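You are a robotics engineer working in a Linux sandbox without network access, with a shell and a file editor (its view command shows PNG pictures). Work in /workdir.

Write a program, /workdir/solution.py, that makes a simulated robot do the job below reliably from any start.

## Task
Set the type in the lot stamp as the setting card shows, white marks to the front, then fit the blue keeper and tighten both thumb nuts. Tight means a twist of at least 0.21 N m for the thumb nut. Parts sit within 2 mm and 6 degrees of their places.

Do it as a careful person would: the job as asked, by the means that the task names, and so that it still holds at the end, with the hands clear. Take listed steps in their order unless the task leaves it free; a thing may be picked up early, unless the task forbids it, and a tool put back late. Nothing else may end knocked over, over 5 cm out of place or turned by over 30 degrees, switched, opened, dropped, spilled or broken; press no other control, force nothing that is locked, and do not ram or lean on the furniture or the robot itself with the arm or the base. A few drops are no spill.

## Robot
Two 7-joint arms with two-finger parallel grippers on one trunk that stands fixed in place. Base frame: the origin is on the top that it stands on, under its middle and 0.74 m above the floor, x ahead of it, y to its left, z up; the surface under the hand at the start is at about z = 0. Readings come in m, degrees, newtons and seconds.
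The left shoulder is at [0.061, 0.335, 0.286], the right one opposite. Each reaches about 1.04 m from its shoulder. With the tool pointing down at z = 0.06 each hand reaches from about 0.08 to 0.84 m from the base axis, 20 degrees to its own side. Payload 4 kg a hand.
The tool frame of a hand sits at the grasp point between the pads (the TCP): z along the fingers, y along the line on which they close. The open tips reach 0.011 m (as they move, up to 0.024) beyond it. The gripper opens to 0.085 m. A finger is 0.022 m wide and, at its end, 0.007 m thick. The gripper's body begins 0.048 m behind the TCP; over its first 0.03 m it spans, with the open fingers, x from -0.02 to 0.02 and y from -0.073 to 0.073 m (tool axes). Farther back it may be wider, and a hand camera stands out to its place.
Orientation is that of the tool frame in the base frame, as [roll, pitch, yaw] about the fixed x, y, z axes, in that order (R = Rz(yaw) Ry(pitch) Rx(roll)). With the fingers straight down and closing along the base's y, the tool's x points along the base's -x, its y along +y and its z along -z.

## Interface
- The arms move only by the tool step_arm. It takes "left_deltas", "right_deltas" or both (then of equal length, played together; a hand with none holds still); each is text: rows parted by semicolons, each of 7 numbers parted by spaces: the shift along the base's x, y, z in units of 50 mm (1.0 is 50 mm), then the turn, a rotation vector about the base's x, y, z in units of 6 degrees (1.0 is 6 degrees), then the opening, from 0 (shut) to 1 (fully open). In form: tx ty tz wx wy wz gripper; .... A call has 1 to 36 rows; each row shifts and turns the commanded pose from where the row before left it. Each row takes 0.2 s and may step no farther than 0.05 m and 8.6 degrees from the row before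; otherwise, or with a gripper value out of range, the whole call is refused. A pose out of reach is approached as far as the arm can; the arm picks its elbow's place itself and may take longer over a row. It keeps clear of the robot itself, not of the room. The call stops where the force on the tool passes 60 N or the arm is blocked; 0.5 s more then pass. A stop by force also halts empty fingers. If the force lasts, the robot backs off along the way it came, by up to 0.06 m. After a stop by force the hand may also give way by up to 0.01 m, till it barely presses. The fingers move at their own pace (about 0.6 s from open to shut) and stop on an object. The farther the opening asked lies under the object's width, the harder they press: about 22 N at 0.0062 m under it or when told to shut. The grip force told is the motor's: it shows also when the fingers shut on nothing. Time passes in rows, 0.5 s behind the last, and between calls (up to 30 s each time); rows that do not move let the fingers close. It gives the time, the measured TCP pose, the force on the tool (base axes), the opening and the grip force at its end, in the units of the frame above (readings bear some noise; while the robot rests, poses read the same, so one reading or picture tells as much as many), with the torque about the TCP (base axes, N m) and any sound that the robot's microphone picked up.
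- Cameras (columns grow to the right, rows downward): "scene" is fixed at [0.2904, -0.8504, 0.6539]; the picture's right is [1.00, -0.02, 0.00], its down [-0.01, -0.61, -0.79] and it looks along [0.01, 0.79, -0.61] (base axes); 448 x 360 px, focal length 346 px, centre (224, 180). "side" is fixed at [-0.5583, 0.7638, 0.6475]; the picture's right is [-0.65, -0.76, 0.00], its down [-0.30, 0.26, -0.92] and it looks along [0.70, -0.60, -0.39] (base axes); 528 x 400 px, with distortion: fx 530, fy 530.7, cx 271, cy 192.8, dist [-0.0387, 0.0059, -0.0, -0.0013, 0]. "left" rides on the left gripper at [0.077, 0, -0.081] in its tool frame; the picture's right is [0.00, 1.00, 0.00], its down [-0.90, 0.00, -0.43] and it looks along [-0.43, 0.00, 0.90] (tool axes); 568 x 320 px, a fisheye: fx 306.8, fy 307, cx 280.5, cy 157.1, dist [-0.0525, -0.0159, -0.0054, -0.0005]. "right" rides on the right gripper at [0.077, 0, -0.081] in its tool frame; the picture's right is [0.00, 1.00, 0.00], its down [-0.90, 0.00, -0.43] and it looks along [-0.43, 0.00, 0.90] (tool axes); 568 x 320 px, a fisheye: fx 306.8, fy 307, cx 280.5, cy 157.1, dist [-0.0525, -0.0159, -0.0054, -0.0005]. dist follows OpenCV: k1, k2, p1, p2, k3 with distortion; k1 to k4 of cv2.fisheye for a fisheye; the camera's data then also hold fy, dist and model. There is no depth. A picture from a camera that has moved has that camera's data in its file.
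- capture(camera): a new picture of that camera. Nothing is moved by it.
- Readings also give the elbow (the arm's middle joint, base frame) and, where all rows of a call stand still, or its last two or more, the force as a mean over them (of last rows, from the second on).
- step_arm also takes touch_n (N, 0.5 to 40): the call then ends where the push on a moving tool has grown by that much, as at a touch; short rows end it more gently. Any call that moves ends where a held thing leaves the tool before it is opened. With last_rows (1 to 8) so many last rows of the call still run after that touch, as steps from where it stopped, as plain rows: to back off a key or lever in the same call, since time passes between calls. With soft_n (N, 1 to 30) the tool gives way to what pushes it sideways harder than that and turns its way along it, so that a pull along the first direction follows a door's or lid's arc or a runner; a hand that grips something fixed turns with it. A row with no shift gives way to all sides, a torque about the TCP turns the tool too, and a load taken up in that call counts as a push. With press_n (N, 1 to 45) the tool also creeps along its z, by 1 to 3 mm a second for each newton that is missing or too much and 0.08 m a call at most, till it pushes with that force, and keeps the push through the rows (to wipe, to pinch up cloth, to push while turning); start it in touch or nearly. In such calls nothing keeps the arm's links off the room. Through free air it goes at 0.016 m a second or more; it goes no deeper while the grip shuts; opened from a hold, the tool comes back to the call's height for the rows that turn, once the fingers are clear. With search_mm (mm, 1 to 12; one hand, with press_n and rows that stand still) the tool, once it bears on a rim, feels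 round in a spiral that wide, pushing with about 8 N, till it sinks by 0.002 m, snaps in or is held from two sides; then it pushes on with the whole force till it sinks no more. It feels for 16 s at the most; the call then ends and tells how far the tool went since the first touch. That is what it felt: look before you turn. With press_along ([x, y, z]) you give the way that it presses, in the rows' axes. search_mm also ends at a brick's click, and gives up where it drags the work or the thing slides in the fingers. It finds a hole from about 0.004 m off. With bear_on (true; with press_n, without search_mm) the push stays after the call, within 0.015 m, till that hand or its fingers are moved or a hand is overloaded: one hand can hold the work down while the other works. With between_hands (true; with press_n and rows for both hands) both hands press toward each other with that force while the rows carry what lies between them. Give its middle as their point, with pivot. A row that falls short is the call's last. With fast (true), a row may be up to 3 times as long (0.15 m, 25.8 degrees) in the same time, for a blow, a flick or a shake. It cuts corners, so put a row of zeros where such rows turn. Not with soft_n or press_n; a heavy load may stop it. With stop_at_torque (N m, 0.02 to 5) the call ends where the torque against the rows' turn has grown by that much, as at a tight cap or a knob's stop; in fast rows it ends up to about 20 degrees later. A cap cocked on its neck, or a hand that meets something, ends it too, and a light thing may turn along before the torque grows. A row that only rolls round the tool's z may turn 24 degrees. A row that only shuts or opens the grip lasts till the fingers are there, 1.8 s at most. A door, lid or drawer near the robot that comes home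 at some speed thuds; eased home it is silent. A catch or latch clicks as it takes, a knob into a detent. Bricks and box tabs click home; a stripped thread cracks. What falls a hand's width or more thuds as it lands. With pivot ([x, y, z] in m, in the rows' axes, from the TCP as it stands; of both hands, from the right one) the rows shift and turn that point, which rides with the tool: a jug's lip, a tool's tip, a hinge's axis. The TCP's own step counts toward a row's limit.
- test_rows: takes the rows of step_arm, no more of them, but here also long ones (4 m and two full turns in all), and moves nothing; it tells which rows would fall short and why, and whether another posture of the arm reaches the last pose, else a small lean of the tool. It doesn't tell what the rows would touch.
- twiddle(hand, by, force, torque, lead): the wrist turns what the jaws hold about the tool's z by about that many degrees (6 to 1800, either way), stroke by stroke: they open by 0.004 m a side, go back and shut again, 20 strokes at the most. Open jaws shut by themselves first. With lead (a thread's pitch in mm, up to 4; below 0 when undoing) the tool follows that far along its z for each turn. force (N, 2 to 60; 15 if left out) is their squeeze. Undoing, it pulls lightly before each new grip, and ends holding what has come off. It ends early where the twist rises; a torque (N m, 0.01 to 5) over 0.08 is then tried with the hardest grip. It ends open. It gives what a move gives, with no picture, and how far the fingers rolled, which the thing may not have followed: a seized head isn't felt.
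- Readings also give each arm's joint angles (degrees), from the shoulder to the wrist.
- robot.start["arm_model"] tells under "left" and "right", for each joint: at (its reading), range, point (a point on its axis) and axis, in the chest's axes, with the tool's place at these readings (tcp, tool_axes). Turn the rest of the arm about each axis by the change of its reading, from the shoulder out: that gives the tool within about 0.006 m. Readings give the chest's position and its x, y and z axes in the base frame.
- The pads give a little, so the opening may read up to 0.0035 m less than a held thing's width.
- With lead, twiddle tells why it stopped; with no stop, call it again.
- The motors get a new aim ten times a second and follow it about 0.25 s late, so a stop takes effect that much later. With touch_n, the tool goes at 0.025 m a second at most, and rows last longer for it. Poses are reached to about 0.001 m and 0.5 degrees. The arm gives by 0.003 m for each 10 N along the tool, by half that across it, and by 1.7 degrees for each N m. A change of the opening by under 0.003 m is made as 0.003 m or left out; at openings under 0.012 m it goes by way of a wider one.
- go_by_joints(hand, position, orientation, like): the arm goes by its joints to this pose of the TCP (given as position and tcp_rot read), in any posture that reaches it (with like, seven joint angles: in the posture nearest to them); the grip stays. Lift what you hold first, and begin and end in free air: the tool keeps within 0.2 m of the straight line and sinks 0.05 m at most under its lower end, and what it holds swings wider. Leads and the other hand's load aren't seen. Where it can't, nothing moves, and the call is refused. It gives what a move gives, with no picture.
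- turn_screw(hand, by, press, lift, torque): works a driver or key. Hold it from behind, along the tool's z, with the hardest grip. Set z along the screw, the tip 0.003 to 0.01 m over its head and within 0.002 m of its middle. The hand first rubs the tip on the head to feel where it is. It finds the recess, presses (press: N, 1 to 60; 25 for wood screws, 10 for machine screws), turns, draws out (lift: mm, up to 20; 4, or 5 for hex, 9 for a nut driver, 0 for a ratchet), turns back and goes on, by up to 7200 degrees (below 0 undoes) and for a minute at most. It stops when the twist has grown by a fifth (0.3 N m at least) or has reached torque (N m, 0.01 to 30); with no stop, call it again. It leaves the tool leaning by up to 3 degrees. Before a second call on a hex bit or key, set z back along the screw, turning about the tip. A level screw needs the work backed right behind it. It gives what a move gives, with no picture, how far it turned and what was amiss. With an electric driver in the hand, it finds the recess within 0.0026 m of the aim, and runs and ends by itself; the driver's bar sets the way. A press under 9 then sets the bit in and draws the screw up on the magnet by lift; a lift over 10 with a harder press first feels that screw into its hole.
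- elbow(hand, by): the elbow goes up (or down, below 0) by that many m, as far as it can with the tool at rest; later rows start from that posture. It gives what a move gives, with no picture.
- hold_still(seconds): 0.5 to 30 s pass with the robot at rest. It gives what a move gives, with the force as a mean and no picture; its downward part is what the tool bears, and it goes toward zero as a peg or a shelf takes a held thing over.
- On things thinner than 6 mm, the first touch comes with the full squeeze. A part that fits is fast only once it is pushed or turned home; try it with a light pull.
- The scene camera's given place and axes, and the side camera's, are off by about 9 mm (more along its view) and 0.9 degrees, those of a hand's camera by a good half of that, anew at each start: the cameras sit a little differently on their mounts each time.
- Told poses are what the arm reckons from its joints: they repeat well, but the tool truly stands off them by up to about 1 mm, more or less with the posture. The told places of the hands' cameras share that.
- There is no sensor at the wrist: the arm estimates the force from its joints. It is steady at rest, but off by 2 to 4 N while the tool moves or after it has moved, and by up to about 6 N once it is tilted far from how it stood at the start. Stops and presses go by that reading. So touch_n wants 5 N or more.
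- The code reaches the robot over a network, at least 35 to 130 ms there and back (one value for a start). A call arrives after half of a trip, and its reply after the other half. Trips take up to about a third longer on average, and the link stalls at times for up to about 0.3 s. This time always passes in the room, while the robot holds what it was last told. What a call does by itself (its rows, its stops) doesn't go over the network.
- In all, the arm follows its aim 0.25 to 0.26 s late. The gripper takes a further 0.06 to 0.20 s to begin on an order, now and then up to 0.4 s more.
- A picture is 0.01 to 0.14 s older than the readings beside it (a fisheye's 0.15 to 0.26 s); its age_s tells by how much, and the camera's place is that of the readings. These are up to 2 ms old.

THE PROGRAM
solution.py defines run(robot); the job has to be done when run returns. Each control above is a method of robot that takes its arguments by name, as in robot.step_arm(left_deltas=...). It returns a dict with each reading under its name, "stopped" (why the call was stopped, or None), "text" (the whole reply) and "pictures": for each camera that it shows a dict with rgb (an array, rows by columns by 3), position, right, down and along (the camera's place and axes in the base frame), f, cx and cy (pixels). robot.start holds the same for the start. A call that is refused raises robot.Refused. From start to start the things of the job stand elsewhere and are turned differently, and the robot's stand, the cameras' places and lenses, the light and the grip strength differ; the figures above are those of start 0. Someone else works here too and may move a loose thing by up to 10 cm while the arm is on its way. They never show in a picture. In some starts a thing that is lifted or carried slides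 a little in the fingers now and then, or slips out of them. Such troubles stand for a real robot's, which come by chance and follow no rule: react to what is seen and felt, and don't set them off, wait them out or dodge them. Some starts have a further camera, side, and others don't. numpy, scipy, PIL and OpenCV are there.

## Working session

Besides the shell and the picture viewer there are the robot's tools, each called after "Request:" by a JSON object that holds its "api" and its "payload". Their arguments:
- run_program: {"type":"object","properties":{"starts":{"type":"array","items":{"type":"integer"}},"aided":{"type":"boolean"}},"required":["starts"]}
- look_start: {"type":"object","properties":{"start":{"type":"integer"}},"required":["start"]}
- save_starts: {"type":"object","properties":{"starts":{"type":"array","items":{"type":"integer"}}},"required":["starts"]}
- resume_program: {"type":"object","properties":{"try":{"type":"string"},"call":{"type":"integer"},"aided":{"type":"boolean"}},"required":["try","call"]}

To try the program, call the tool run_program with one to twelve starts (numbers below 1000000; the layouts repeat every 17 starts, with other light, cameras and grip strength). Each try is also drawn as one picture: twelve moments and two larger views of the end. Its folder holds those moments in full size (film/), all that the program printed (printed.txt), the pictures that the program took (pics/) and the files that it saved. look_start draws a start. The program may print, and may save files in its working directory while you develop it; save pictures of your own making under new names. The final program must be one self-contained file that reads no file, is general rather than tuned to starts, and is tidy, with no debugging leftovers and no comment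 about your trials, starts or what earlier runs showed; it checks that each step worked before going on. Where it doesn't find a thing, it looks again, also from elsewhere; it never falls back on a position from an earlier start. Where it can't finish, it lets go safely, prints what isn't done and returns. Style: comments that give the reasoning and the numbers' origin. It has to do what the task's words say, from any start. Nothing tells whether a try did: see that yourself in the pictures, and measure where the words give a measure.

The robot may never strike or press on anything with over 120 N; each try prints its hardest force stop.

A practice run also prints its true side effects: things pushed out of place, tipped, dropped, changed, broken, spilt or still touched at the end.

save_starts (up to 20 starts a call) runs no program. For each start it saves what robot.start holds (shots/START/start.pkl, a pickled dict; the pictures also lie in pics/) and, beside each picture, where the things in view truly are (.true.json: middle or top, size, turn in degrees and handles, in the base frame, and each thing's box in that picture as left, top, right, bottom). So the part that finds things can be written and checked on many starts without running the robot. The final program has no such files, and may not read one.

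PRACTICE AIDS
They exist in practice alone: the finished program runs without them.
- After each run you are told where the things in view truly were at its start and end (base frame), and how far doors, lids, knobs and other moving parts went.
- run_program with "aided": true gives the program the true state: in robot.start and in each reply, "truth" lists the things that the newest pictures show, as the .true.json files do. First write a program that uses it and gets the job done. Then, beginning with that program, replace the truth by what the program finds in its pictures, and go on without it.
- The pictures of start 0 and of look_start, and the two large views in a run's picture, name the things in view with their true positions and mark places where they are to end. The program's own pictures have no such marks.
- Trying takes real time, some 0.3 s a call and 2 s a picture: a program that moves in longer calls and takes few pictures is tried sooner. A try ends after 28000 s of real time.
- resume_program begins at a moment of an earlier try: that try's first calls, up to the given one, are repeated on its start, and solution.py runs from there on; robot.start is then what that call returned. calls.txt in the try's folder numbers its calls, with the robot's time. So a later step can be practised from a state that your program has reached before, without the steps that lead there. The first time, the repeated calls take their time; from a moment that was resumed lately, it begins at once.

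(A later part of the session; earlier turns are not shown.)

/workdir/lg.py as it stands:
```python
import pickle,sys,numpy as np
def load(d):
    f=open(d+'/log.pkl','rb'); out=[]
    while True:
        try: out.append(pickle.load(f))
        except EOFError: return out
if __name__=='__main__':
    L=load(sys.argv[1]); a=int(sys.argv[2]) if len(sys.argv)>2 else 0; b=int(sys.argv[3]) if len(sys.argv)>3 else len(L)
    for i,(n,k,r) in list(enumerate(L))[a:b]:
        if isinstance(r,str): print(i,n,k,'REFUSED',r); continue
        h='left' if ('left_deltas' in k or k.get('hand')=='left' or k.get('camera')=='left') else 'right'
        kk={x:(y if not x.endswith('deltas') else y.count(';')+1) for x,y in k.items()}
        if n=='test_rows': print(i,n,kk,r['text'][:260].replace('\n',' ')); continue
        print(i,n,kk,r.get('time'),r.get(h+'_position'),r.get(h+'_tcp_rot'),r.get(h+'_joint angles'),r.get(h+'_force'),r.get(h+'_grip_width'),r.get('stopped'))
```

```bash
cd /workdir; cat src/70_job.py
```

```text
# --------------------------------------------------------------------------
# Keeping track of the parts
# --------------------------------------------------------------------------

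def close_look(room, part, frame):
    """A picture of the place where a part would be at frame; None if there is no taking one."""
    sides = (FRONT, BACK) if part.shape is KEEPER else (RIGHT, FRONT, LEFT, BACK)
    return observe(room, carry(frame, part.shape.middle), 0.2, sides, (0, 15, -15))


def is_at(room, part, frame, view, within, **limits):
    """Whether a view shows the part within so much of a frame; if so, that is noted."""
    last, part.frame = part.frame, frame
    if view and confirm(room, part, view, **limits) and apart(part.frame, frame) < within:
        room.note(part, part.frame)
        return True
    part.frame = last
    return False


def fit_chase(room, frame, view, others=()):
    """The chase's frame by a view, and its support."""
    _, shape, inside = room.chase_looks(frame)
    # Its edges lie close together, so several short searches are safer than a long one.
    fits = [fit(shape, levelled(frame) @ shift(x, y), [view], loose(0.003, 0.003, yaw=1.5),
                (3, 2, 1.5), [*others, *inside])
            for x, y in itertools.product((0, -0.002, 0.002), repeat=2)]
    return max(fits, key=lambda result: result[1])


def locate_chase(room):
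    """From a close picture that has both its ends, which is given back; None if it does not
    show. A look from higher up comes in between if the chase has gone far."""
    strays = [thing for thing in room.things if thing.shape in COLOURS and thing not in room.fitted]
    for distance in (0.24, 0.44, 0.27):
        point = carry(room.chase.frame, (0, 0, CHASE_TOP))
        view = observe(room, point, distance, (FRONT, BACK), (-15, 0, 15))
        if view is None:
            continue
        outline, guesses = room.chase_looks(room.chase.frame)[0], chase_guesses(room, [view])
        guesses += [fit(outline, frame, [view], loose(0.01, 0.01, yaw=3), (10, 6))[0]
                    for frame in guesses]
        frame, support = max((fit_chase(room, guess, view, strays) for guess in guesses),
                             key=lambda result: result[1])
        if support > 0.5:
            room.move_chase(frame)
            if distance < 0.3:
                return view
    return None


def seek(room, part):
    """Find a part that has left its place, searching outward from where it last was."""
    room.forget(part)
    room.overview, last, tried = [], pose(part.middle), []
    shapes = (SPACER, NUT) if part.shape in (SPACER, NUT) else (part.shape,)

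    def finder(views):
        # Two pictures are needed to tell how high a thing lies. On top of its like, a part does
        # not show from above, so the last place is a lead in any case.
        leads = [*sightings(room, views, part.shape), (0.15, last)] if len(views) > 1 else []
        leads = [(strength - 0.25 * apart(place, last), place) for strength, place in leads
                 if all(apart(place, other) > 0.012 for other in tried)]
        # A new picture costs less than a close look at a faint lead.
        for _, place in sorted(leads, key=lambda lead: -lead[0])[:2]:
            tried.append(place)
            found = study(room, shapes, place)
            if found and found.shape is part.shape:
                return found
        return None

    x, y, _ = carry(inverse(room.chase.frame), part.middle)
    stations = [(x - 0.05, y - 0.03), (x + 0.05, y + 0.03)]
    stations += sorted(STATIONS, key=lambda station: np.hypot(station[0] - x, station[1] - y))
    room.note(part, search(room, f"the {part.name} again", finder, stations).frame)
    part.tumbled, part.set_aside = part.shape is TYPE, False


def roll_call(room):
    """Look at the type that is not yet set; gives the pieces that have left their places."""
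    views, missing = [], []
    for piece in [piece for piece in room.loose_type if piece in room.things]:
        frame = piece.frame
        if not any(is_at(room, piece, frame, view, 0.006) for view in views):
            view = close_look(room, piece, frame)
            views.insert(0, view)
            if view and not is_at(room, piece, frame, view, 0.006):
                room.forget(piece)
                piece.tumbled = True
                missing.append(piece)
        # A glance from afar is less exact than what was known.
        piece.frame = frame
    return missing


def relocate(room, part):
    """Find a part again and, if it fell from the hand, any type that it has knocked over."""
    missing = [] if part in room.things else roll_call(room)
    seek(room, part)
    for piece in missing:
        try:
            seek(room, piece)
        except Trouble as trouble:
            # The job can go on till that piece's turn comes, and it is sought anew then.
            print(f"Some type has been knocked over, and I {trouble}.")


def identify(room, piece):
    """Find the front of a piece of type that stands again. Lying, all pieces look alike, so it
    may turn out to be another one that fell; the right one is then sought in that one's place."""
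    views, rivals = [], [other for other in room.loose_type if other.tumbled]
    find_front(room, piece, views)
    if views:
        score, other = max(((resemblance(other.glyph, piece.frame, views), other)
                            for other in rivals), key=lambda result: result[0])
        if score >= 0.5:
            piece.frame, other.frame, other.tumbled = other.frame, piece.frame, piece.tumbled
            room.note(other, other.frame)
        if score < 0.5 or other is not piece:
            seek(room, piece)


def is_home(room, piece):
    """Whether a piece of type stands in its pocket of the holder, which is 8 mm deep."""
    return (piece in room.things and lean(piece.frame) < 10
            and apart(piece.frame, piece.home) < 0.007 and piece.frame[2, 3] < HOLDER_TOP - 0.004)


# --------------------------------------------------------------------------
# Taking and setting parts
# --------------------------------------------------------------------------

TOUCH = 6.0     # N; the force reading drifts by up to 4 N on the move
HOME = 10.0     # N with which a part is pushed to the end of its way
STUCK = 15.0    # N: a pull that no loose part needs
LEAD = 0.00125  # of the studs' M8 thread
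# N m: a nut that has come down; the 0.21 asked for and a margin; what a strong grip can give.
SNUG, PROOF, FIRM = 0.15, 0.24, 0.35

# A part's final frame in the chase's, and the heights at which its underside meets the rim
# of its seat and at which it comes to rest there; a nut has its thread still to go from that.
# A fixed seat is one in a holder, which is screwed down; its frame is in the base frame.
Seat = collections.namedtuple("Seat", "name frame rim rest fixed", defaults=[False])
SEATS = ([Seat(f"pocket {number}", shift(x, 0, POCKET_FLOOR), CHASE_TOP, POCKET_FLOOR)
          for number, x in enumerate(POCKETS, 1)]
         + [Seat("the keeper", shift(z=BOSS_TOP), STUD_TOP, BOSS_TOP)]
         + [Seat(f"the {side} thumb nut", shift(x, 0, KEEPER_TOP), STUD_TOP, 0.062)
            for side, x in zip(("left", "right"), STUDS)])


def base_of(room, seat):
    return np.eye(4) if seat.fixed else room.chase.frame


def reach_round(move):
    """Bring the open jaws down round the part."""
    arm, part, (grasp, width) = move.arm, move.part, move.grasp
    arm.grip = width + SLACK
    # A change of posture takes the hand high up, which is no place to risk a slip.
    crossings = arm.crossings(overhead(move.pick), overhead(move.place))
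    arm.travel(overhead(move.pick), [move.pick], [[*way, move.place] for way in crossings])
    if not confirm(arm.room, part, arm.look()):
        arm.dead_ends.append(move.pick)
        raise Trouble(f"the {part.name} is not in its place")
    pick = part.frame @ grasp
    tips = carry(pick, [(x, 0, tip_reach(width)) for x in (-PAD_HALF, PAD_HALF)])
    arm.go([drawn_back(pick, part.shape.span(part.frame)[1] - tips[:, 2].min() + 0.006)])
    if arm.feel([pick], TOUCH, 0.003):
        arm.dead_ends.append(pick)
        raise Trouble(f"the fingers met something at the {part.name}")
    # Seen between the fingers, the part's place is free of the arm's own error.
    view = arm.look()
    confirm(arm.room, part, view, (3, 2, 1.5))
    part.face = face_of(view, part.frame)


def grip(move, askew):
    """Close the jaws on the part that is between them. Askew, it may turn as they close."""
    arm, part, (grasp, width) = move.arm, move.part, move.grasp
    offset, spin = difference(inverse(grasp), inverse(arm.tool) @ part.frame)
    arm.set_grip(0.0)
    # The pads' give makes the opening read up to 3.5 mm short.
    if not (SHANK[0] if askew else width) - 0.0035 < arm.opening < width + 0.0018:
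        arm.dead_ends.append(move.pick)
        raise Trouble(f"the fingers did not close on the {part.name}")
    # The jaws centre the part and square it to themselves; the rest stays as it was.
    arm.load, arm.hold = part, advance(inverse(grasp), offset * (1, 0, 1), spin * (0, 1, 0))
    arm.load_width = arm.opening
    arm.room.forget(part)


def lift(arm):
    """Lift the gripped part clear."""
    if arm.feel([drawn_back(arm.aim, 0.015)], STUCK, 0.004):
        raise Trouble(f"the {arm.load.name} does not come free")
    check_grip(arm)
    arm.go([overhead(arm.aim)], stride=0.015)
    check_grip(arm)


def check_grip(arm):
    # The nut's knurl alone makes a difference of 1.2 mm.
    if abs(arm.opening - arm.load_width) > 0.0015:
        raise Trouble(f"the {arm.load.name} has slipped")


def sight_load(arm, view):
    """Measure where the held part sits in the fingers."""
    room, part = arm.room, arm.load
    check_grip(arm)
    expected, others = view.tool @ arm.hold, [room.chase, *room.fitted]
    if part.shape is TYPE:
        # Between dark pads and over its own shadow, its edges are too faint to go by.
        frame, score = follow_face(part.face, expected, view)
    else:
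        pads = view.tool @ shift(z=tip_reach(arm.opening) - 0.005)
        frame, support = fit(part.shape, expected, [view], loose(0.001, 0.0005, 0, 0, 0.5, 0.5),
                             (3, 2, 1.5), others, pads)
        # As with type, what looks like a marked shift along the pads may be a slide downward.
        if apart(frame, expected) > 0.001 or support < 0.6:
            slid, merit = max((fit(part.shape, shift(z=-slide) @ expected, [view],
                                   loose(0.0001, 0.0005, 0.002, 0, 1, 0.5), (3, 2, 1.5), others,
                                   pads) for slide in np.arange(0, 0.011, 0.002)),
                              key=lambda result: result[1])
            if merit > support - 0.05 and slid[2, 3] < expected[2, 3] - 0.001:
                frame = slid
        score = likeness(part, frame, [view], others)
    if score < 0.5 or lean(frame) > 6:
        raise Trouble(f"the {part.name} has shifted in the fingers")
    arm.hold = inverse(view.tool) @ frame


def sight_seat(arm, view, seat):
    """Measure the chase in the picture that shows the held part too: that takes out the arm's
    own error. Under the keeper too little of it shows, and a nut has only its stud to go by.
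    A holder's pocket has 1.2 mm of play all round, and is found by feel."""
    room, part = arm.room, arm.load
    if part.shape is NUT:
        offset = find_stud(view, room.chase.frame @ levelled(seat.frame))
        frame = None if offset is None else pose(offset) @ room.chase.frame
    elif part.shape is KEEPER or seat.fixed:
        frame = room.chase.frame
    else:
        held = Thing(part.shape, view.tool @ arm.hold)
        frame, support = fit_chase(room, room.chase.frame, view, [held])
        frame = frame if support > 0.4 else None
    if frame is None:
        raise Trouble("the chase is not in its place")
    room.move_chase(frame)


def wiggle(arm, radius):
    """Press lightly while going out to a small circle, twice round it and back in."""
    count = np.arange(25)
    size = np.minimum(1, np.minimum(count / 8, (24 - count) / 3))
    angle = count * np.pi / 4
    # The hand also turns to and fro, by what moves the keeper's holes half that far.
    path = np.column_stack([np.cos(angle), np.sin(angle), np.zeros((25, 3)),
                            np.sin(0.6 * angle) / (2 * STUDS[1])]) * radius * size[:, None]
    arm.play([*np.diff(path, axis=0), *np.zeros((4, 6))], press_n=8, press_along=[0, 0, -1])


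def insert(move, seat):
    """Bring the held part down into its seat."""
    arm, part, room = move.arm, move.part, move.arm.room
    final = inverse(base_of(room, seat)) @ move.goal

    def target(level):
        return base_of(room, seat) @ at_height(final, level) @ inverse(arm.hold)

    def is_in():
        check_grip(arm)
        return (arm.tool @ arm.hold)[2, 3] - room.chase.frame[2, 3] < (seat.rim + seat.rest) / 2

    arm.travel(overhead(move.place), [move.place])
    view = arm.look()
    sight_load(arm, view)
    sight_seat(arm, view, seat)
    for radius in (0.0014, 0.0028):
        arm.go([target(seat.rim + 0.004)], stride=0.01)
        view = arm.look()
        sight_load(arm, view)
        if part.shape is not NUT:    # which now hides its stud
            sight_seat(arm, view, seat)
        arm.feel([target(seat.rim + 0.002), target(seat.rest - 0.005)], HOME)
        if is_in():
            return
        wiggle(arm, radius)
        if is_in():
            arm.feel([shift(z=-0.012) @ arm.tool], HOME)
            return
    raise Trouble(f"the {part.name} does not go into its place")


def let_go(arm, frame):
    arm.room.note(arm.load, frame)
    arm.load = None


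def release(arm, frame):
    """Open the jaws and draw them up off the part, which should then rest at frame."""
    let_go(arm, frame)
    arm.set_grip(min(arm.load_width + SLACK + 0.002, FULL_OPENING))
    arm.go([drawn_back(arm.aim, 0.03)], stride=0.008)


def put_down(arm, goal):
    """Put the held part on the bench. It may hang lower in the fingers than is known, by up
    to the 25 mm that the pads cover, so it is carried that much higher, as far as the other arm
    leaves room for that, and lowered by feel."""
    place = goal @ inverse(arm.hold)
    arm.go([drawn_back(arm.aim, max(LOW + 0.025 - arm.aim[2, 3], 0))], stride=0.015, strict=False)
    arm.travel(drawn_back(overhead(place), np.clip(arm.aim[2, 3] - LOW, 0, 0.025)), [place])
    arm.go([drawn_back(place, 0.025)], stride=0.015)
    arm.feel([drawn_back(place, -0.004)], TOUCH)
    release(arm, goal)


def sight_nut(room, nut, view):
    """Find how far down its stud a nut is; tells whether it is on the stud at all. One view
    cannot tell height from a shift, but turning the nut has centred the jaws on it."""
    others = room.around(nut)
    frame, support = max((fit(NUT, levelled(view.tool, z), [view], loose(0.0005, 0.0005, 0.003),
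                              (3, 2, 1.5), others) for z in KEEPER_TOP + np.arange(-2, 6) * 0.002),
                         key=lambda result: result[1])
    if support < 0.5 or likeness(nut, frame, [view], others) < 0.5:
        return False
    nut.frame = at_height(nut.frame, max(frame[2, 3], room.chase.frame[2, 3] + KEEPER_TOP))
    return True


def twist(arm, nut, degrees, torque):
    """Turn the nut that is between the jaws; tells whether it resisted with that torque."""
    stopped = arm.call("twiddle", by=degrees, lead=1000 * LEAD, torque=torque)["stopped"]
    arm.grip = arm.opening
    if stopped and "torque" not in stopped:
        raise Trouble(f"the nut could not be turned: {stopped}")
    if not sight_nut(arm.room, nut, arm.look()):
        raise Trouble("the nut is not on its stud")
    # The hand follows the lead even if the pads slip, so it is brought back to the nut's height.
    grip_level = (nut.frame @ setting_grasps(NUT)[0].tool)[2, 3]
    arm.go([pointing_down(at_height(arm.aim, grip_level)[:3, 3], arm.aim)], stride=0.003)
    return bool(stopped)


def tighten(arm, nut):
    """Run the nut that is between the jaws down its stud, and make it tight."""
    def to_go():
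        return nut.frame[2, 3] - arm.room.chase.frame[2, 3] - KEEPER_TOP

    # A call has time for about 900 degrees.
    if not any(twist(arm, nut, np.clip(360 * to_go() / LEAD, 0, 660) + 240, SNUG)
               for _ in range(8)):
        raise Trouble("the nut does not come down")
    if to_go() > 0.0025:
        raise Trouble("the nut binds before it is down")
    # The torque's reading chatters, so it must stop the turn twice. A weak grip slips on the
    # knurl before that, yet each stroke adds a little; then a lesser torque is the proof.
    firm = 0
    for _ in range(6):
        firm += twist(arm, nut, 60, FIRM)
        if firm == 2:
            break
    if firm < 2 and not any(twist(arm, nut, 60, PROOF) for _ in range(3)):
        raise Trouble("the nut does not get tight")
    arm.go([drawn_back(arm.aim, 0.03)], stride=0.008)


def unload(arm, last_resort):
    """Put down whatever the hand still holds; as a last resort, where it came from."""
    room, part = arm.room, arm.load
    if part is not None:
        part.frame = arm.tool @ arm.hold
        # Jaws that have lost their hold take a moment to shut.
        arm.load = None
        arm.set_grip(0.0)
        arm.load = part if arm.opening > 0.006 else None
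    if arm.load is None:
        if arm.grip == 0:
            arm.set_grip(min(arm.opening + SLACK, FULL_OPENING))
    elif norm((part.frame - part.origin)[:3, 3]) < 0.02:
        # It has barely left its place, and goes back there.
        arm.feel([drawn_back(arm.aim, -0.02)], TOUCH)
        release(arm, part.origin)
    elif last_resort:
        put_down(arm, part.origin)
    else:
        arm.go([overhead(arm.aim, 0)], stride=0.01, strict=False)
        part.frame = arm.tool @ arm.hold
        grasp = Grasp(inverse(arm.hold), arm.opening)
        # An upright part is stood on the bench; any other gets back the attitude that it had.
        stance = on_bench(part.shape, np.eye(4) if lean(part.frame) < 10 else part.origin)
        move = cheapest([Move(arm, part, grasp, spot @ stance, rank / 20)
                         for rank, spot in enumerate(free_spots(room, part))])
        if move is None:
            raise Trouble(f"there is no place to put the {part.name} down")
        put_down(arm, move.goal)


def free_hand(arm):
    """Get the hand empty and clear of the bench."""
    # A part that has slipped once may well fall while it is being put down.
    for last_resort in (False, False, False, True):
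        try:
            unload(arm, last_resort)
            arm.go([overhead(arm.aim, 0)], stride=0.01, strict=False)
            return
        except Trouble as trouble:
            print(f"While freeing the hand: {trouble}.")
    raise Trouble("the hand cannot be freed")


# --------------------------------------------------------------------------
# The job
# --------------------------------------------------------------------------

def next_move(room, part, seat):
    """The best move towards its seat for a part, and the planner that found it."""
    rises, ready = can_rise(room, part), lean(part.frame) < 10 and not part.tumbled
    for planner, applies in (direct_move, rises and ready), (detour, rises), (drag, True):
        move = applies and planner(room, part, base_of(room, seat) @ seat.frame)
        if move:
            return move, planner
    # Ways that have failed get another chance.
    for arm in room.arms:
        arm.dead_ends = []
    raise Trouble(f"there is no way to take the {part.name}")


def advance_part(room, part, seat):
    """Make one move with a part; tells whether it is then fitted."""
    if part.shape is KEEPER:
        locate_chase(room)
    if part not in room.things:
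        seek(room, part)
    if part.tumbled and lean(part.frame) < 10:
        identify(room, part)
    move, planner = next_move(room, part, seat)
    arm = move.arm
    on_stud = planner is direct_move and part.shape is NUT and apart(part.frame, move.goal) < 0.006
    reach_round(move)
    if on_stud:
        tighten(arm, part)
        return True
    grip(move, planner is drag)
    if planner is drag:
        start = arm.tool
        arm.feel([move.place @ inverse(move.pick) @ arm.aim], HOME, 0.004)
        check_grip(arm)
        release(arm, pose((arm.tool - start)[:3, 3] * (1, 1, 0)) @ part.frame)
        return False
    lift(arm)
    if planner is detour:
        put_down(arm, move.goal)
        part.set_aside = True
        return False
    insert(move, seat)
    if part.shape is NUT:
        let_go(arm, room.chase.frame @ at_height(seat.frame, seat.rest))
        tighten(arm, part)
        return True
    felt = levelled(arm.tool @ arm.hold, seat.rest)
    release(arm, felt if seat.fixed else room.chase.frame @ seat.frame)
    if not confirm(room, part, arm.look(), (3, 2, 1.5), loose(0.0005, 0.0005, yaw=0.5)):
        raise Trouble(f"the {part.name} is not in its seat")
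    return True


def is_seated(room, part, seat):
    """Whether a new picture shows the part in its seat, or a nut anywhere on its thread."""
    view = close_look(room, part, room.chase.frame @ seat.frame)
    if view is None:
        return False
    # From one posture of the arm to another, things seem to shift by up to 3 mm. So the chase
    # is measured in the same picture, unless the keeper may be hiding it.
    if part.shape is KEEPER:
        return is_at(room, part, room.chase.frame @ seat.frame, view, 0.005)
    frame, support = fit_chase(room, room.chase.frame, view,
                               [Thing(part.shape, room.chase.frame @ seat.frame)])
    room.move_chase(frame if support > 0.4 else room.chase.frame)
    heights, rise = ((0.002, 0.006), 0.004) if part.shape is NUT else ((0,), 0)
    return any(is_at(room, part, shift(z=z) @ room.chase.frame @ seat.frame, view, 0.002,
                     spread=loose(0.0007, 0.0007, rise, yaw=1)) for z in heights)


def recover(room, part, seat):
    """After a failure: free the hand and find the part; tells whether it is then fitted."""
    free_hand(room.worker)
    locate_chase(room)
    near = apart(part.frame, room.chase.frame @ seat.frame) < 0.03
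    if near and not (seat.fixed or part.tumbled) and is_seated(room, part, seat):
        return part.shape is not NUT    # which has still to be tightened
    # A part that stood upright may still do so; any other pose is better found afresh.
    fell = part not in room.things
    last = part.origin if fell else part.frame
    if (apart(part.frame, last) > 0.03 or lean(last) > 10
            or not is_at(room, part, last, close_look(room, part, last), 0.01, least=0.65)):
        relocate(room, part)
    # Type that has landed on its foot may yet have spun round.
    part.tumbled |= fell and part.shape is TYPE
    return seat.fixed and is_home(room, part)


def install(room, part, seat):
    """Get a part into its seat, by way of the bench if it needs a new grasp."""
    for arm in room.arms:
        arm.dead_ends = []
    # A part that falls over takes three moves to set, and may fall again in any of them.
    for _ in range(30):
        try:
            fitted = advance_part(room, part, seat)
        except Trouble as trouble:
            print(f"Trying again for {seat.name}: {trouble}.")
            fitted = recover(room, part, seat)
        if fitted:
            return
    raise Trouble(f"the {part.name} could not be fitted")


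def check_row(room):
    """Every piece must show its sign, and its white mark must be to the front."""
    def is_right(part):
        return likeness(part, part.frame, views, [room.chase]) > 0.4 and (
            part.shape is SPACER or marking(part.frame, views, [room.chase]) > 0)

    views = [locate_chase(room)]
    if views[0] is None:
        raise Trouble("cannot find the chase again")
    for part, seat in zip(room.fitted, SEATS):
        if not is_right(part):
            views += filter(None, [look_at_front(room, part.frame)])
            if not is_right(part):
                raise Trouble(f"{seat.name} does not show what the card asks for")


def run(robot):
    room = Room(robot)
    try:
        for part, seat in zip(survey(room), SEATS):
            if part.shape is KEEPER:
                check_row(room)
            install(room, part, seat)
            room.fitted[part] = seat.frame
            room.move_chase(room.chase.frame)
        print("The stamp is set, the keeper is on and both nuts are tight.")
        # The card wants spare type to stay in its holder. Putting one back may upset another.
        for piece in 2 * room.loose_type:
            if not is_home(room, piece):
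                install(room, piece, Seat("spare type", piece.home, HOLDER_TOP, HOLDER_FLOOR, True))
    except Trouble as trouble:
        left = ", ".join(seat.name for seat in SEATS[len(room.fitted):]) or "putting spares back"
        print(f"Stopped, because {trouble}. Not done: {left}.")
    for arm in room.arms:
        try:
            free_hand(arm)
            arm.go([at_height(arm.aim, max(arm.aim[2, 3], 0.18))], strict=False)
        except Trouble as trouble:
            print(f"The {arm.name} hand is not clear: {trouble}.")
```

```bash
cd /workdir; sed -n 117,156p runs/067_start520/trace.txt | cut -c1-260; python3 lg.py runs/067_start520 407 437 | cut -c1-420; sed -n 1,200p src/60_grasp.py
```

```text
 672.1 #390 next_move == pocket 10 spacer left 15/15 DETOUR
 680.4 #394 confirm True (342.1 -17.5 10.0|-5.0 90.0) sup 0.96 like 1.00
 685.3 #398 confirm True (341.7 -16.4 10.0|-5.6 90.0) sup 0.81 like 0.85
 689.8 #401 lift hold (12.0 0.0 -15.4|80.1 -80.1 -61.6) w 14.0
 703.1 #408 put_down 
 703.1 #408 next_move == pocket 10 spacer right 30/60 DETOUR
 741.1 #416 call right elbow  
 751.0 #420 confirm True (80.5 -64.4 10.0|-0.1 90.0) sup 1.00 like 1.00
 756.8 #424 confirm True (80.5 -63.8 10.0|-0.1 90.0) sup 0.97 like 1.00
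 761.5 #427 lift hold (-21.2 0.0 -32.4|46.6 46.6 81.0) w 14.0
 772.5 #431 call right go_by_joints  
 772.5 #431 put_down TROUBLE the right arm finds no way to [0.316 0.182 0.15 ]
 772.5 #431 >>> Trying again for pocket 10: the right arm finds no way to [0.316 0.182 0.15 ].
 779.6 #436 put_down TROUBLE the spacer has slipped out of the fingers
 779.6 #436 >>> While freeing the hand: the spacer has slipped out of the fingers.
 782.8 #439 free_hand 
 787.2 #443 locate_chase sup 0.94 0.95 0.95 0.95 (385.2, 138.6, -135.09)
 793.6 #447 confirm True (258.4 30.4 8.0|0.4 0.0) sup 0.65 like 0.75
 793.6 #447 confirm False (-383.8 29.0 8.0|0.2 0.0) sup 0.00 0.00 0.00 like 
 795.7 #448 call right elbow  
 808.5 #456 confirm True (-382.9 29.7 8.0|-0.1 0.0) sup 0.69 like 0.83
 808.5 #456 confirm True (-340.2 29.5 8.0|-3.9 0.0) sup 0.60 0.22 0.58 like 0.97
 808.5 #456 confirm False (-300.3 27.8 8.0|-0.2 0.0) sup 0.82 like 0.00
 808.5 #456 confirm False (-300.3 27.8 8.0|-0.2 0.0) sup 0.00 0.00 0.00 like 
 820.6 #463 confirm True (-299.1 29.7 8.0|0.2 0.0) sup 0.76 like 0.80
 820.6 #463 confirm False (-216.1 29.5 8.0|-0.2 0.0) sup 0.88 like 0.00
 820.6 #463 confirm False (-216.1 29.5 8.0|-0.2 0.0) sup 0.00 0.00 0.00 like 
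 820.6 #463 confirm False (-216.1 29.5 8.0|-0.2 0.0) sup 0.00 0.00 0.00 like 
 823.8 #467 confirm True (-215.3 30.1 8.0|1.2 0.0) sup 0.80 like 0.78
 823.8 #467 roll_call missing []
 835.4 #472 look_down [ 0.04 -0.11  0.  ]
 838.7 #476 look_down [ 0.14 -0.05  0.  ]
 838.7 #476 sightings n=2 0.48(135 -40 12) 0.17(170 140 60)
 856.9 #486 recognise SPACER n=2 cov 0.72 sup 0.87 (134.0 -44.0 0.0|123.3 0.0)
 856.9 #486 seek (134.0 -44.0 0.0|123.3 0.0)
 856.9 #486 relocate 
 856.9 #486 recover 
 856.9 #486 next_move == pocket 10 spacer left 0/0 
 867.4 #490 confirm True (134.5 -44.4 0.0|124.1 0.0) sup 0.94 like 1.00
 872.3 #494 confirm True (134.4 -44.5 0.0|124.5 0.0) sup 0.84 like 1.00
407 step_arm {'left_deltas': 3} 701.8 [0.278, 0.1305, 0.028] [-179.9, 15.1, -44.5] [51.2, 38.0, 11.7, 120.5, -10.1, 37.6, 12.3] [2.0, 2.0, -0.6] 0.0252 None
408 step_arm {'left_deltas': 4} 703.1 [0.2781, 0.1304, 0.0581] [-179.9, 15.0, -44.5] [52.0, 33.6, 12.6, 119.7, -8.6, 42.6, 11.2] [2.8, 0.0, -2.2] 0.0252 None
409 test_rows {'left_deltas': 18} every row is in reach
410 step_arm {'left_deltas': 22} 710.1 [0.3428, 0.6133, 0.3598] [179.9, 0.0, 42.8] [-5.7, 15.1, 53.1, 84.5, -12.2, 86.4, 15.8] [1.0, 0.5, -0.4] 0.0252 None
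411 step_arm {'right_deltas': 36} 719.4 [0.3246, -0.2149, 0.3599] [179.9, -0.1, -14.9] [3.1, -2.9, -19.0, 99.4, -0.8, 83.3, -36.8] [-3.1, -1.3, 0.3] 0.0237 None
412 step_arm {'right_deltas': 36} 727.1 [0.339, -0.1377, 0.319] [179.8, 0.0, -10.4] [14.3, 5.7, -22.3, 98.8, 2.3, 76.1, -47.5] [-2.0, 0.7, 0.0] 0.0237 None
413 step_arm {'right_deltas': 36} 734.8 [0.3948, 0.1372, 0.1566] [-179.9, -0.2, -134.7] [28.6, 56.9, -60.8, 69.1, 48.1, 79.4, 140.6] [-0.3, 0.9, 0.3] 0.0237 None
414 step_arm {'right_deltas': 1} 735.6 [0.3955, 0.1364, 0.1569] [-179.9, -0.1, -134.9] [28.4, 56.8, -60.8, 69.2, 48.1, 79.3, 140.5] [0.0, 1.8, 1.0] 0.0237 None
415 step_arm {'right_deltas': 1} 736.3 [0.3958, 0.1388, 0.1577] [179.7, -0.1, -135.0] [28.4, 57.0, -60.9, 68.8, 47.9, 79.3, 140.7] [-2.1, -0.5, 1.2] 0.0237 None
416 elbow {'hand': 'right', 'by': 0.3} 741.1 [0.3955, 0.1391, 0.1581] [179.6, -0.1, -134.9] [43.6, 45.3, -21.1, 69.5, 15.6, 68.0, 160.3] [-1.3, 0.9, 1.3] 0.0237 None
417 test_rows {'right_deltas': 10} every row is in reach
418 step_arm {'right_deltas': 19} 749.9 [0.2593, 0.1494, 0.1249] [180.0, 29.7, 134.8] [88.8, 50.8, 15.5, 70.5, 13.2, 76.6, 52.8] [-1.6, -0.3, 1.6] 0.0237 None
419 hold_still {'seconds': 0.6} 751.0 [0.2593, 0.1493, 0.1248] [180.0, 29.7, 134.8] [88.7, 50.8, 15.5, 70.5, 13.2, 76.6, 52.8] [-1.5, -0.4, 1.7] 0.0237 None
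420 capture {'camera': 'right'} None None None None None None None
421 step_arm {'right_deltas': 4} 752.9 [0.2579, 0.15, 0.0525] [-179.9, 30.4, 134.8] [85.7, 56.9, 8.5, 72.0, 18.4, 70.6, 45.9] [-0.1, 0.0, 0.9] 0.0237 None
422 step_arm {'right_deltas': 9, 'touch_n': 6.0} 755.6 [0.2581, 0.1497, 0.0269] [180.0, 30.1, 134.8] [80.2, 59.1, -2.3, 72.3, 27.4, 70.3, 38.8] [-0.3, 0.9, 0.4] 0.0237 None
423 hold_still {'seconds': 0.6} 756.8 [0.2583, 0.1501, 0.0274] [180.0, 30.1, 134.8] [80.2, 59.0, -2.3, 72.3, 27.4, 70.3, 38.8] [-0.2, 1.0, 0.4] 0.0237 None
424 capture {'camera': 'right'} None None None None None None None
425 step_arm {'right_deltas': 3} 758.4 [0.2583, 0.1501, 0.0273] [179.9, 30.1, 134.8] [80.2, 59.0, -2.3, 72.3, 27.4, 70.2, 38.8] [-0.1, 1.1, 0.5] 0.014 None
426 step_arm {'right_deltas': 4, 'touch_n': 15.0} 759.8 [0.258, 0.1504, 0.0429] [180.0, 30.0, 134.8] [80.1, 57.6, -2.5, 72.1, 27.2, 71.7, 39.5] [-2.3, 0.7, -0.2] 0.014 None
427 step_arm {'right_deltas': 6} 761.5 [0.2581, 0.1505, 0.125] [180.0, 30.1, 134.8] [79.6, 50.9, -3.5, 69.5, 26.6, 80.4, 43.2] [-1.1, 0.6, -1.8] 0.014 None
428 step_arm {'right_deltas': 2} 762.6 [0.2584, 0.1502, 0.1497] [180.0, 30.1, 134.8] [79.5, 49.2, -3.7, 68.2, 26.5, 83.2, 44.4] [-0.1, 1.6, -0.3] 0.014 None
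429 test_rows {'right_deltas': 10} every row is in reach
430 step_arm {'right_deltas': 16} 767.3 [0.2271, 0.0551, 0.3597] [-179.9, -0.1, 134.7] [56.6, 15.4, -13.3, 79.2, 3.4, 85.9, 65.1] [-1.6, 1.4, -0.3] 0.014 None
431 go_by_joints {'hand': 'right', 'position': [0.22715432593975207, 0.05519928747497482, 0.36000130774284833], 'orientation': [179.9996879185089, -0.0035034551453735708, 45.1810058852571], 'like': [60.26651838164925, 15.010275806463097, -8.328930398723115, 79.37306420460443, 2.158466046034718, 85.76022522452698, -23.280281525937]} 772.5 [0.2271, 0.055, 0.3602] [179.9, 0.0, 45.3] [60.9, 14.9, -7.5, 79.4, 2.0, 85.8, -
432 step_arm {'right_deltas': 3} 774.8 [0.2272, 0.055, 0.36] [179.9, 0.0, 45.3] [60.9, 14.9, -7.5, 79.4, 2.0, 85.8, -23.0] [-1.9, 0.0, -0.4] 0.014 None
433 step_arm {'right_deltas': 1} 775.5 [0.2272, 0.055, 0.36] [179.9, 0.0, 45.3] [60.9, 14.9, -7.5, 79.4, 2.0, 85.8, -23.0] [-1.9, 0.0, -0.5] 0.014 None
434 step_arm {'right_deltas': 1} 776.4 [0.2271, 0.055, 0.36] [179.9, 0.0, 45.3] [60.9, 14.9, -7.5, 79.4, 2.0, 85.8, -23.0] [-1.9, 0.0, -0.5] 0.014 None
435 test_rows {'right_deltas': 11} every row is in reach
436 step_arm {'right_deltas': 16} 779.6 [0.2677, 0.1464, 0.1675] [179.8, 27.6, 86.3] [66.8, 57.2, -11.0, 47.1, 15.0, 103.5, 11.2] [-1.4, 0.1, 0.9] 0.0 stopped in row 14 (right hand): the held thing left the tool; the commanded pose is now the measured one


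# --------------------------------------------------------------------------
# Ways to hold a part, and the choice between them
# --------------------------------------------------------------------------

PAD_HALF = 0.011        # half a finger's width
SLACK = 0.009           # how much wider than the part the jaws come down
TIP_GAP = 0.0016        # between fingertips and bench: the tool is within 1 mm of its reading
MOST_SLANT = 66         # degrees; any flatter, and the wrist would touch the bench
LEAST_BITE = 60         # square millimetres on each pad; the grasp that sets type has 130
CHANGE_OF_HANDS = 2.0   # what it costs to call in the other arm; 10 degrees of lean cost 1


Grasp = collections.namedtuple("Grasp", "tool width")    # the tool's pose in the part's frame


def grasp_at(x, z, tilt, width):
    """The grasp with the fingertips' middle at (x, 0, z) of the part's frame. A positive tilt,
    about the closing line, raises the camera."""
    return Grasp(shift(x, 0, z) @ DOWN @ turn(Y, tilt) @ shift(z=-tip_reach(width)), width)


def kept_above(grasp, frame, level):
    """The grasp, drawn back till the fingertips' corners are above level with the part there."""
    tool = frame @ grasp.tool
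    corners = [(x, y, tip_reach(grasp.width)) for x in (-PAD_HALF, PAD_HALF)
               for y in (-grasp.width / 2 - 0.012, grasp.width / 2 + 0.012)]
    short = max(level - carry(tool, corners)[:, 2].min(), 0)
    return Grasp(inverse(frame) @ drawn_back(tool, short), grasp.width)


def setting_grasps(shape):
    """Grasps with which a part can be put in its final place."""
    if shape is NUT:
        # By its upper half: with the nut home, the turning fingers pass 3 mm over the type.
        return [grasp_at(0, 0.008, 0, NUT_WIDTH)]
    if shape is KEEPER:
        return [kept_above(grasp_at(0, 0, tilt, KEEPER_WIDTH), np.eye(4), TIP_GAP)
                for tilt in (0, -10, -20)]
    # Across the row, the camera over the pockets still empty. The fingers end 2.4 mm above
    # the chase and 2 mm short of the neighbour's shank, whose face is 10 mm from the middle.
    grasps = []
    for tilt in (0, -8, 8, -16, 16):
        x = PAD_HALF * (np.cos(np.radians(tilt)) + np.tan(np.radians(max(tilt, 0)))) - 0.008
        grasps.append(kept_above(grasp_at(x, 0, tilt, SHANK[1]), np.eye(4), 0.015))
    return grasps


def moving_grasps(part, reach=0.03, skew=0):
    """Every grasp worth trying on a part that may lie anyhow: across it or from end to end,
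    from all round, at the pads' middle or nearer their edges, with the tips more or less deep.
    The keeper is taken up to reach from its middle. skew turns the hand about the vertical."""
    shape = part.shape
    turns = [turn(Z, side) for side in range(0, 360, {NUT: 30, KEEPER: 180}.get(shape, 90))]
    turns += [turn(X, 90), turn(X, -90)] * (shape in (TYPE, SPACER))
    turns = turn(part.frame[2, :3], skew) @ turns
    asides, depths = (-0.006, 0, 0.006), (0.006, 0)
    if shape is KEEPER:
        # It is so thin that tips which reach only to its middle ride up over its edges.
        asides, depths = np.arange(-reach, reach + 0.01, 0.03), (0.006,)
    for axes, tilt, x, depth in itertools.product(turns, range(0, 360, 15),
                                                  sorted(asides, key=abs), depths):
        width = round(np.ptp(shape.corners @ axes[:3, 1]), 3)
        grasp = Grasp(pose(shape.middle) @ axes @ turn(Y, tilt) @ DOWN
                      @ shift(x, 0, depth - tip_reach(width)), width)
        if slant(part.frame @ grasp.tool) < MOST_SLANT:
            yield kept_above(grasp, part.frame, shape.span(part.frame)[0] + TIP_GAP)


def bite(shape, grasp, depth=0.001):
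    """The area, in square millimetres, that each pad covers of the part at that depth."""
    pad = lattice((0, 0), PAD_HALF - 0.001, 0.002, [0])[:, [0, 2, 1]]
    pad += (tip_reach(grasp.width) - PAD_HALF) * Z
    return min(4 * (shape.distance(carry(grasp.tool, pad + y * Y)) < 0).sum()
               for y in (grasp.width / 2 - depth, depth - grasp.width / 2))


def likenesses(shape):
    """The turns that leave a part looking the same."""
    if shape is TYPE:
        return [np.eye(4)]
    return [turn(Z, angle) for angle in range(0, 360, 30 if shape is NUT else 180)]


def slant(tool):
    return 180 - lean(tool)


def drawn_back(tool, height):
    """The tool raised by height, within the plane of its pads."""
    up = Z - tool[2, 1] * tool[:3, 1]
    return pose(up * height / up[2]) @ tool


def overhead(tool, least=0.04):
    """The tool drawn back to the height at which it crosses the bench."""
    return drawn_back(tool, max(LOW - tool[2, 3], least))


class Move:
    """One arm takes a part with a grasp and puts it down at goal."""

    def __init__(self, arm, part, grasp, goal, cost=0.0):
        self.arm, self.part, self.grasp, self.goal = arm, part, grasp, goal
        self.pick, self.place = part.frame @ grasp.tool, goal @ grasp.tool
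        self.cost = (cost + (slant(self.pick) + slant(self.place)) / 20
                     + CHANGE_OF_HANDS * (arm is not arm.room.worker))

    def way_to(self, tool):
        return [drawn_back(tool, height) for height in (0, 0.01, 0.025, 0.045, 0.07)]

    def crowding(self, tool):
        """The cost of the open hand's way to a pose: the fingers need a millimetre of room and
        like five; the rest of the hand, whose size is less sure, likes twenty."""
        gap = self.arm.clearance(self.way_to(tool), self.grasp.width + SLACK, [self.part],
                                 loaded=False)
        if gap < 0.001:
            return np.inf
        body = self.arm.room.clearance(carry(tool, HAND_BODY), [self.part])
        return 2 * max(0, 1 - gap / 0.005) + 2 * max(0, 1 - body / 0.02)

    def strain(self, tool):
        """The cost of the arm's coming down on a pose: the more the nearer that is to poses that
        it has failed at, and endless after two failures or out of reach."""
        doubt = sum(np.exp(-(norm(move) / 0.05) ** 2 - (norm(spin) / 0.7) ** 2)
                    for move, spin in (difference(end, tool) for end in self.arm.dead_ends))
        joints = None if doubt > 1.5 else self.arm.posture([overhead(tool), tool])
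        if joints is None:
            return np.inf
        # To bend backward the wrist must pass through straight, where few ways lead.
        return 4 * doubt + 5 * (joints[5] < 0)


class Slide(Move):
    """A move on which the part stays on the bench, so that the hand needs room all along."""

    def way_to(self, tool):
        return super().way_to(tool) + between(self.pick, tool, 0.01, 1)


def cheapest(moves, outlook=lambda goal: 0):
    """The cheapest of the moves that has room and is in reach; None if there is none. outlook
    tells the cost of what must follow. These tests are slow, so each is made only when a move's
    turn has come, and is then kept."""
    costs = {}
    queue = sorted((move.cost, index, 0) for index, move in enumerate(moves))
    while queue:
        cost, index, done = heapq.heappop(queue)
        move = moves[index]
        tool = move.place if done % 2 or move.arm.load else move.pick
        # Room is a matter of a millimetre, reach of a centimetre.
        if done < 2:
            test, frame, key = move.crowding, tool, (move.grasp.width, *tool.round(4).flat)
        elif done < 4:
            test, frame, key = move.strain, tool, (move.arm, *tool.round(2).flat)
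        elif done == 4:
            test, frame, key = outlook, move.goal, tuple(move.goal.flat)
        else:
            return move
        if key not in costs:
            costs[key] = test(frame)
        if costs[key] < np.inf:
            heapq.heappush(queue, (cost + costs[key], index, done + 1))
    return None


def direct_move(room, part, goal):
    """The easiest move that takes an upright part straight to its goal; None if there is none."""
    return cheapest([Move(arm, part, Grasp(same @ tool, width), goal @ inverse(same))
                     for arm in room.hands for tool, width in setting_grasps(part.shape)
                     for same in likenesses(part.shape)])


def free_spots(room, part):
    """Upright poses on the bench in front of the chase, with room for the hand all round:
    the best place, and the next best that lie well apart, each with four headings."""
    rated = []
    for x, y in itertools.product(np.arange(-0.2, 0.21, 0.04), np.arange(-0.26, -0.07, 0.02)):
        spot = levelled(room.chase.frame @ shift(x, y))
        points = carry(spot, part.shape.corners) * (1, 1, 0) + 0.004 * Z
        points = np.linspace(points, points.mean(0), 8)
        gap = min(thing.distance(points).min() for thing in room.obstacles if thing is not part)
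        reach = [norm(spot[:3, 3] - arm.foot) for arm in room.arms]
        # With the tool upright an arm works best from 0.3 to 0.6 m off its foot.
        awkward = sum(max(0.3 - r, r - 0.6, 0) for r in reach)
        if gap > 0.015:
            rated.append((20 * max(0.045 - gap, 0) + 3 * awkward + apart(spot, part.frame), spot))
    spots = []
    for _, spot in sorted(rated, key=lambda entry: entry[0]):
        if all(apart(spot, other) > 0.07 for other in spots):
            spots.append(spot)
    sides = (0, 180) if part.shape is KEEPER else (0, 90, 180, 270)
    return [spot @ turn(Z, side) for spot in spots[:3] for side in sides]


def on_bench(shape, attitude):
    """The frame of a shape that is turned like attitude and rests over the origin."""
    frame = pose(rotation=attitude[:3, :3]) @ shift(*-shape.middle)
    return shift(z=-shape.span(frame)[0]) @ frame
```

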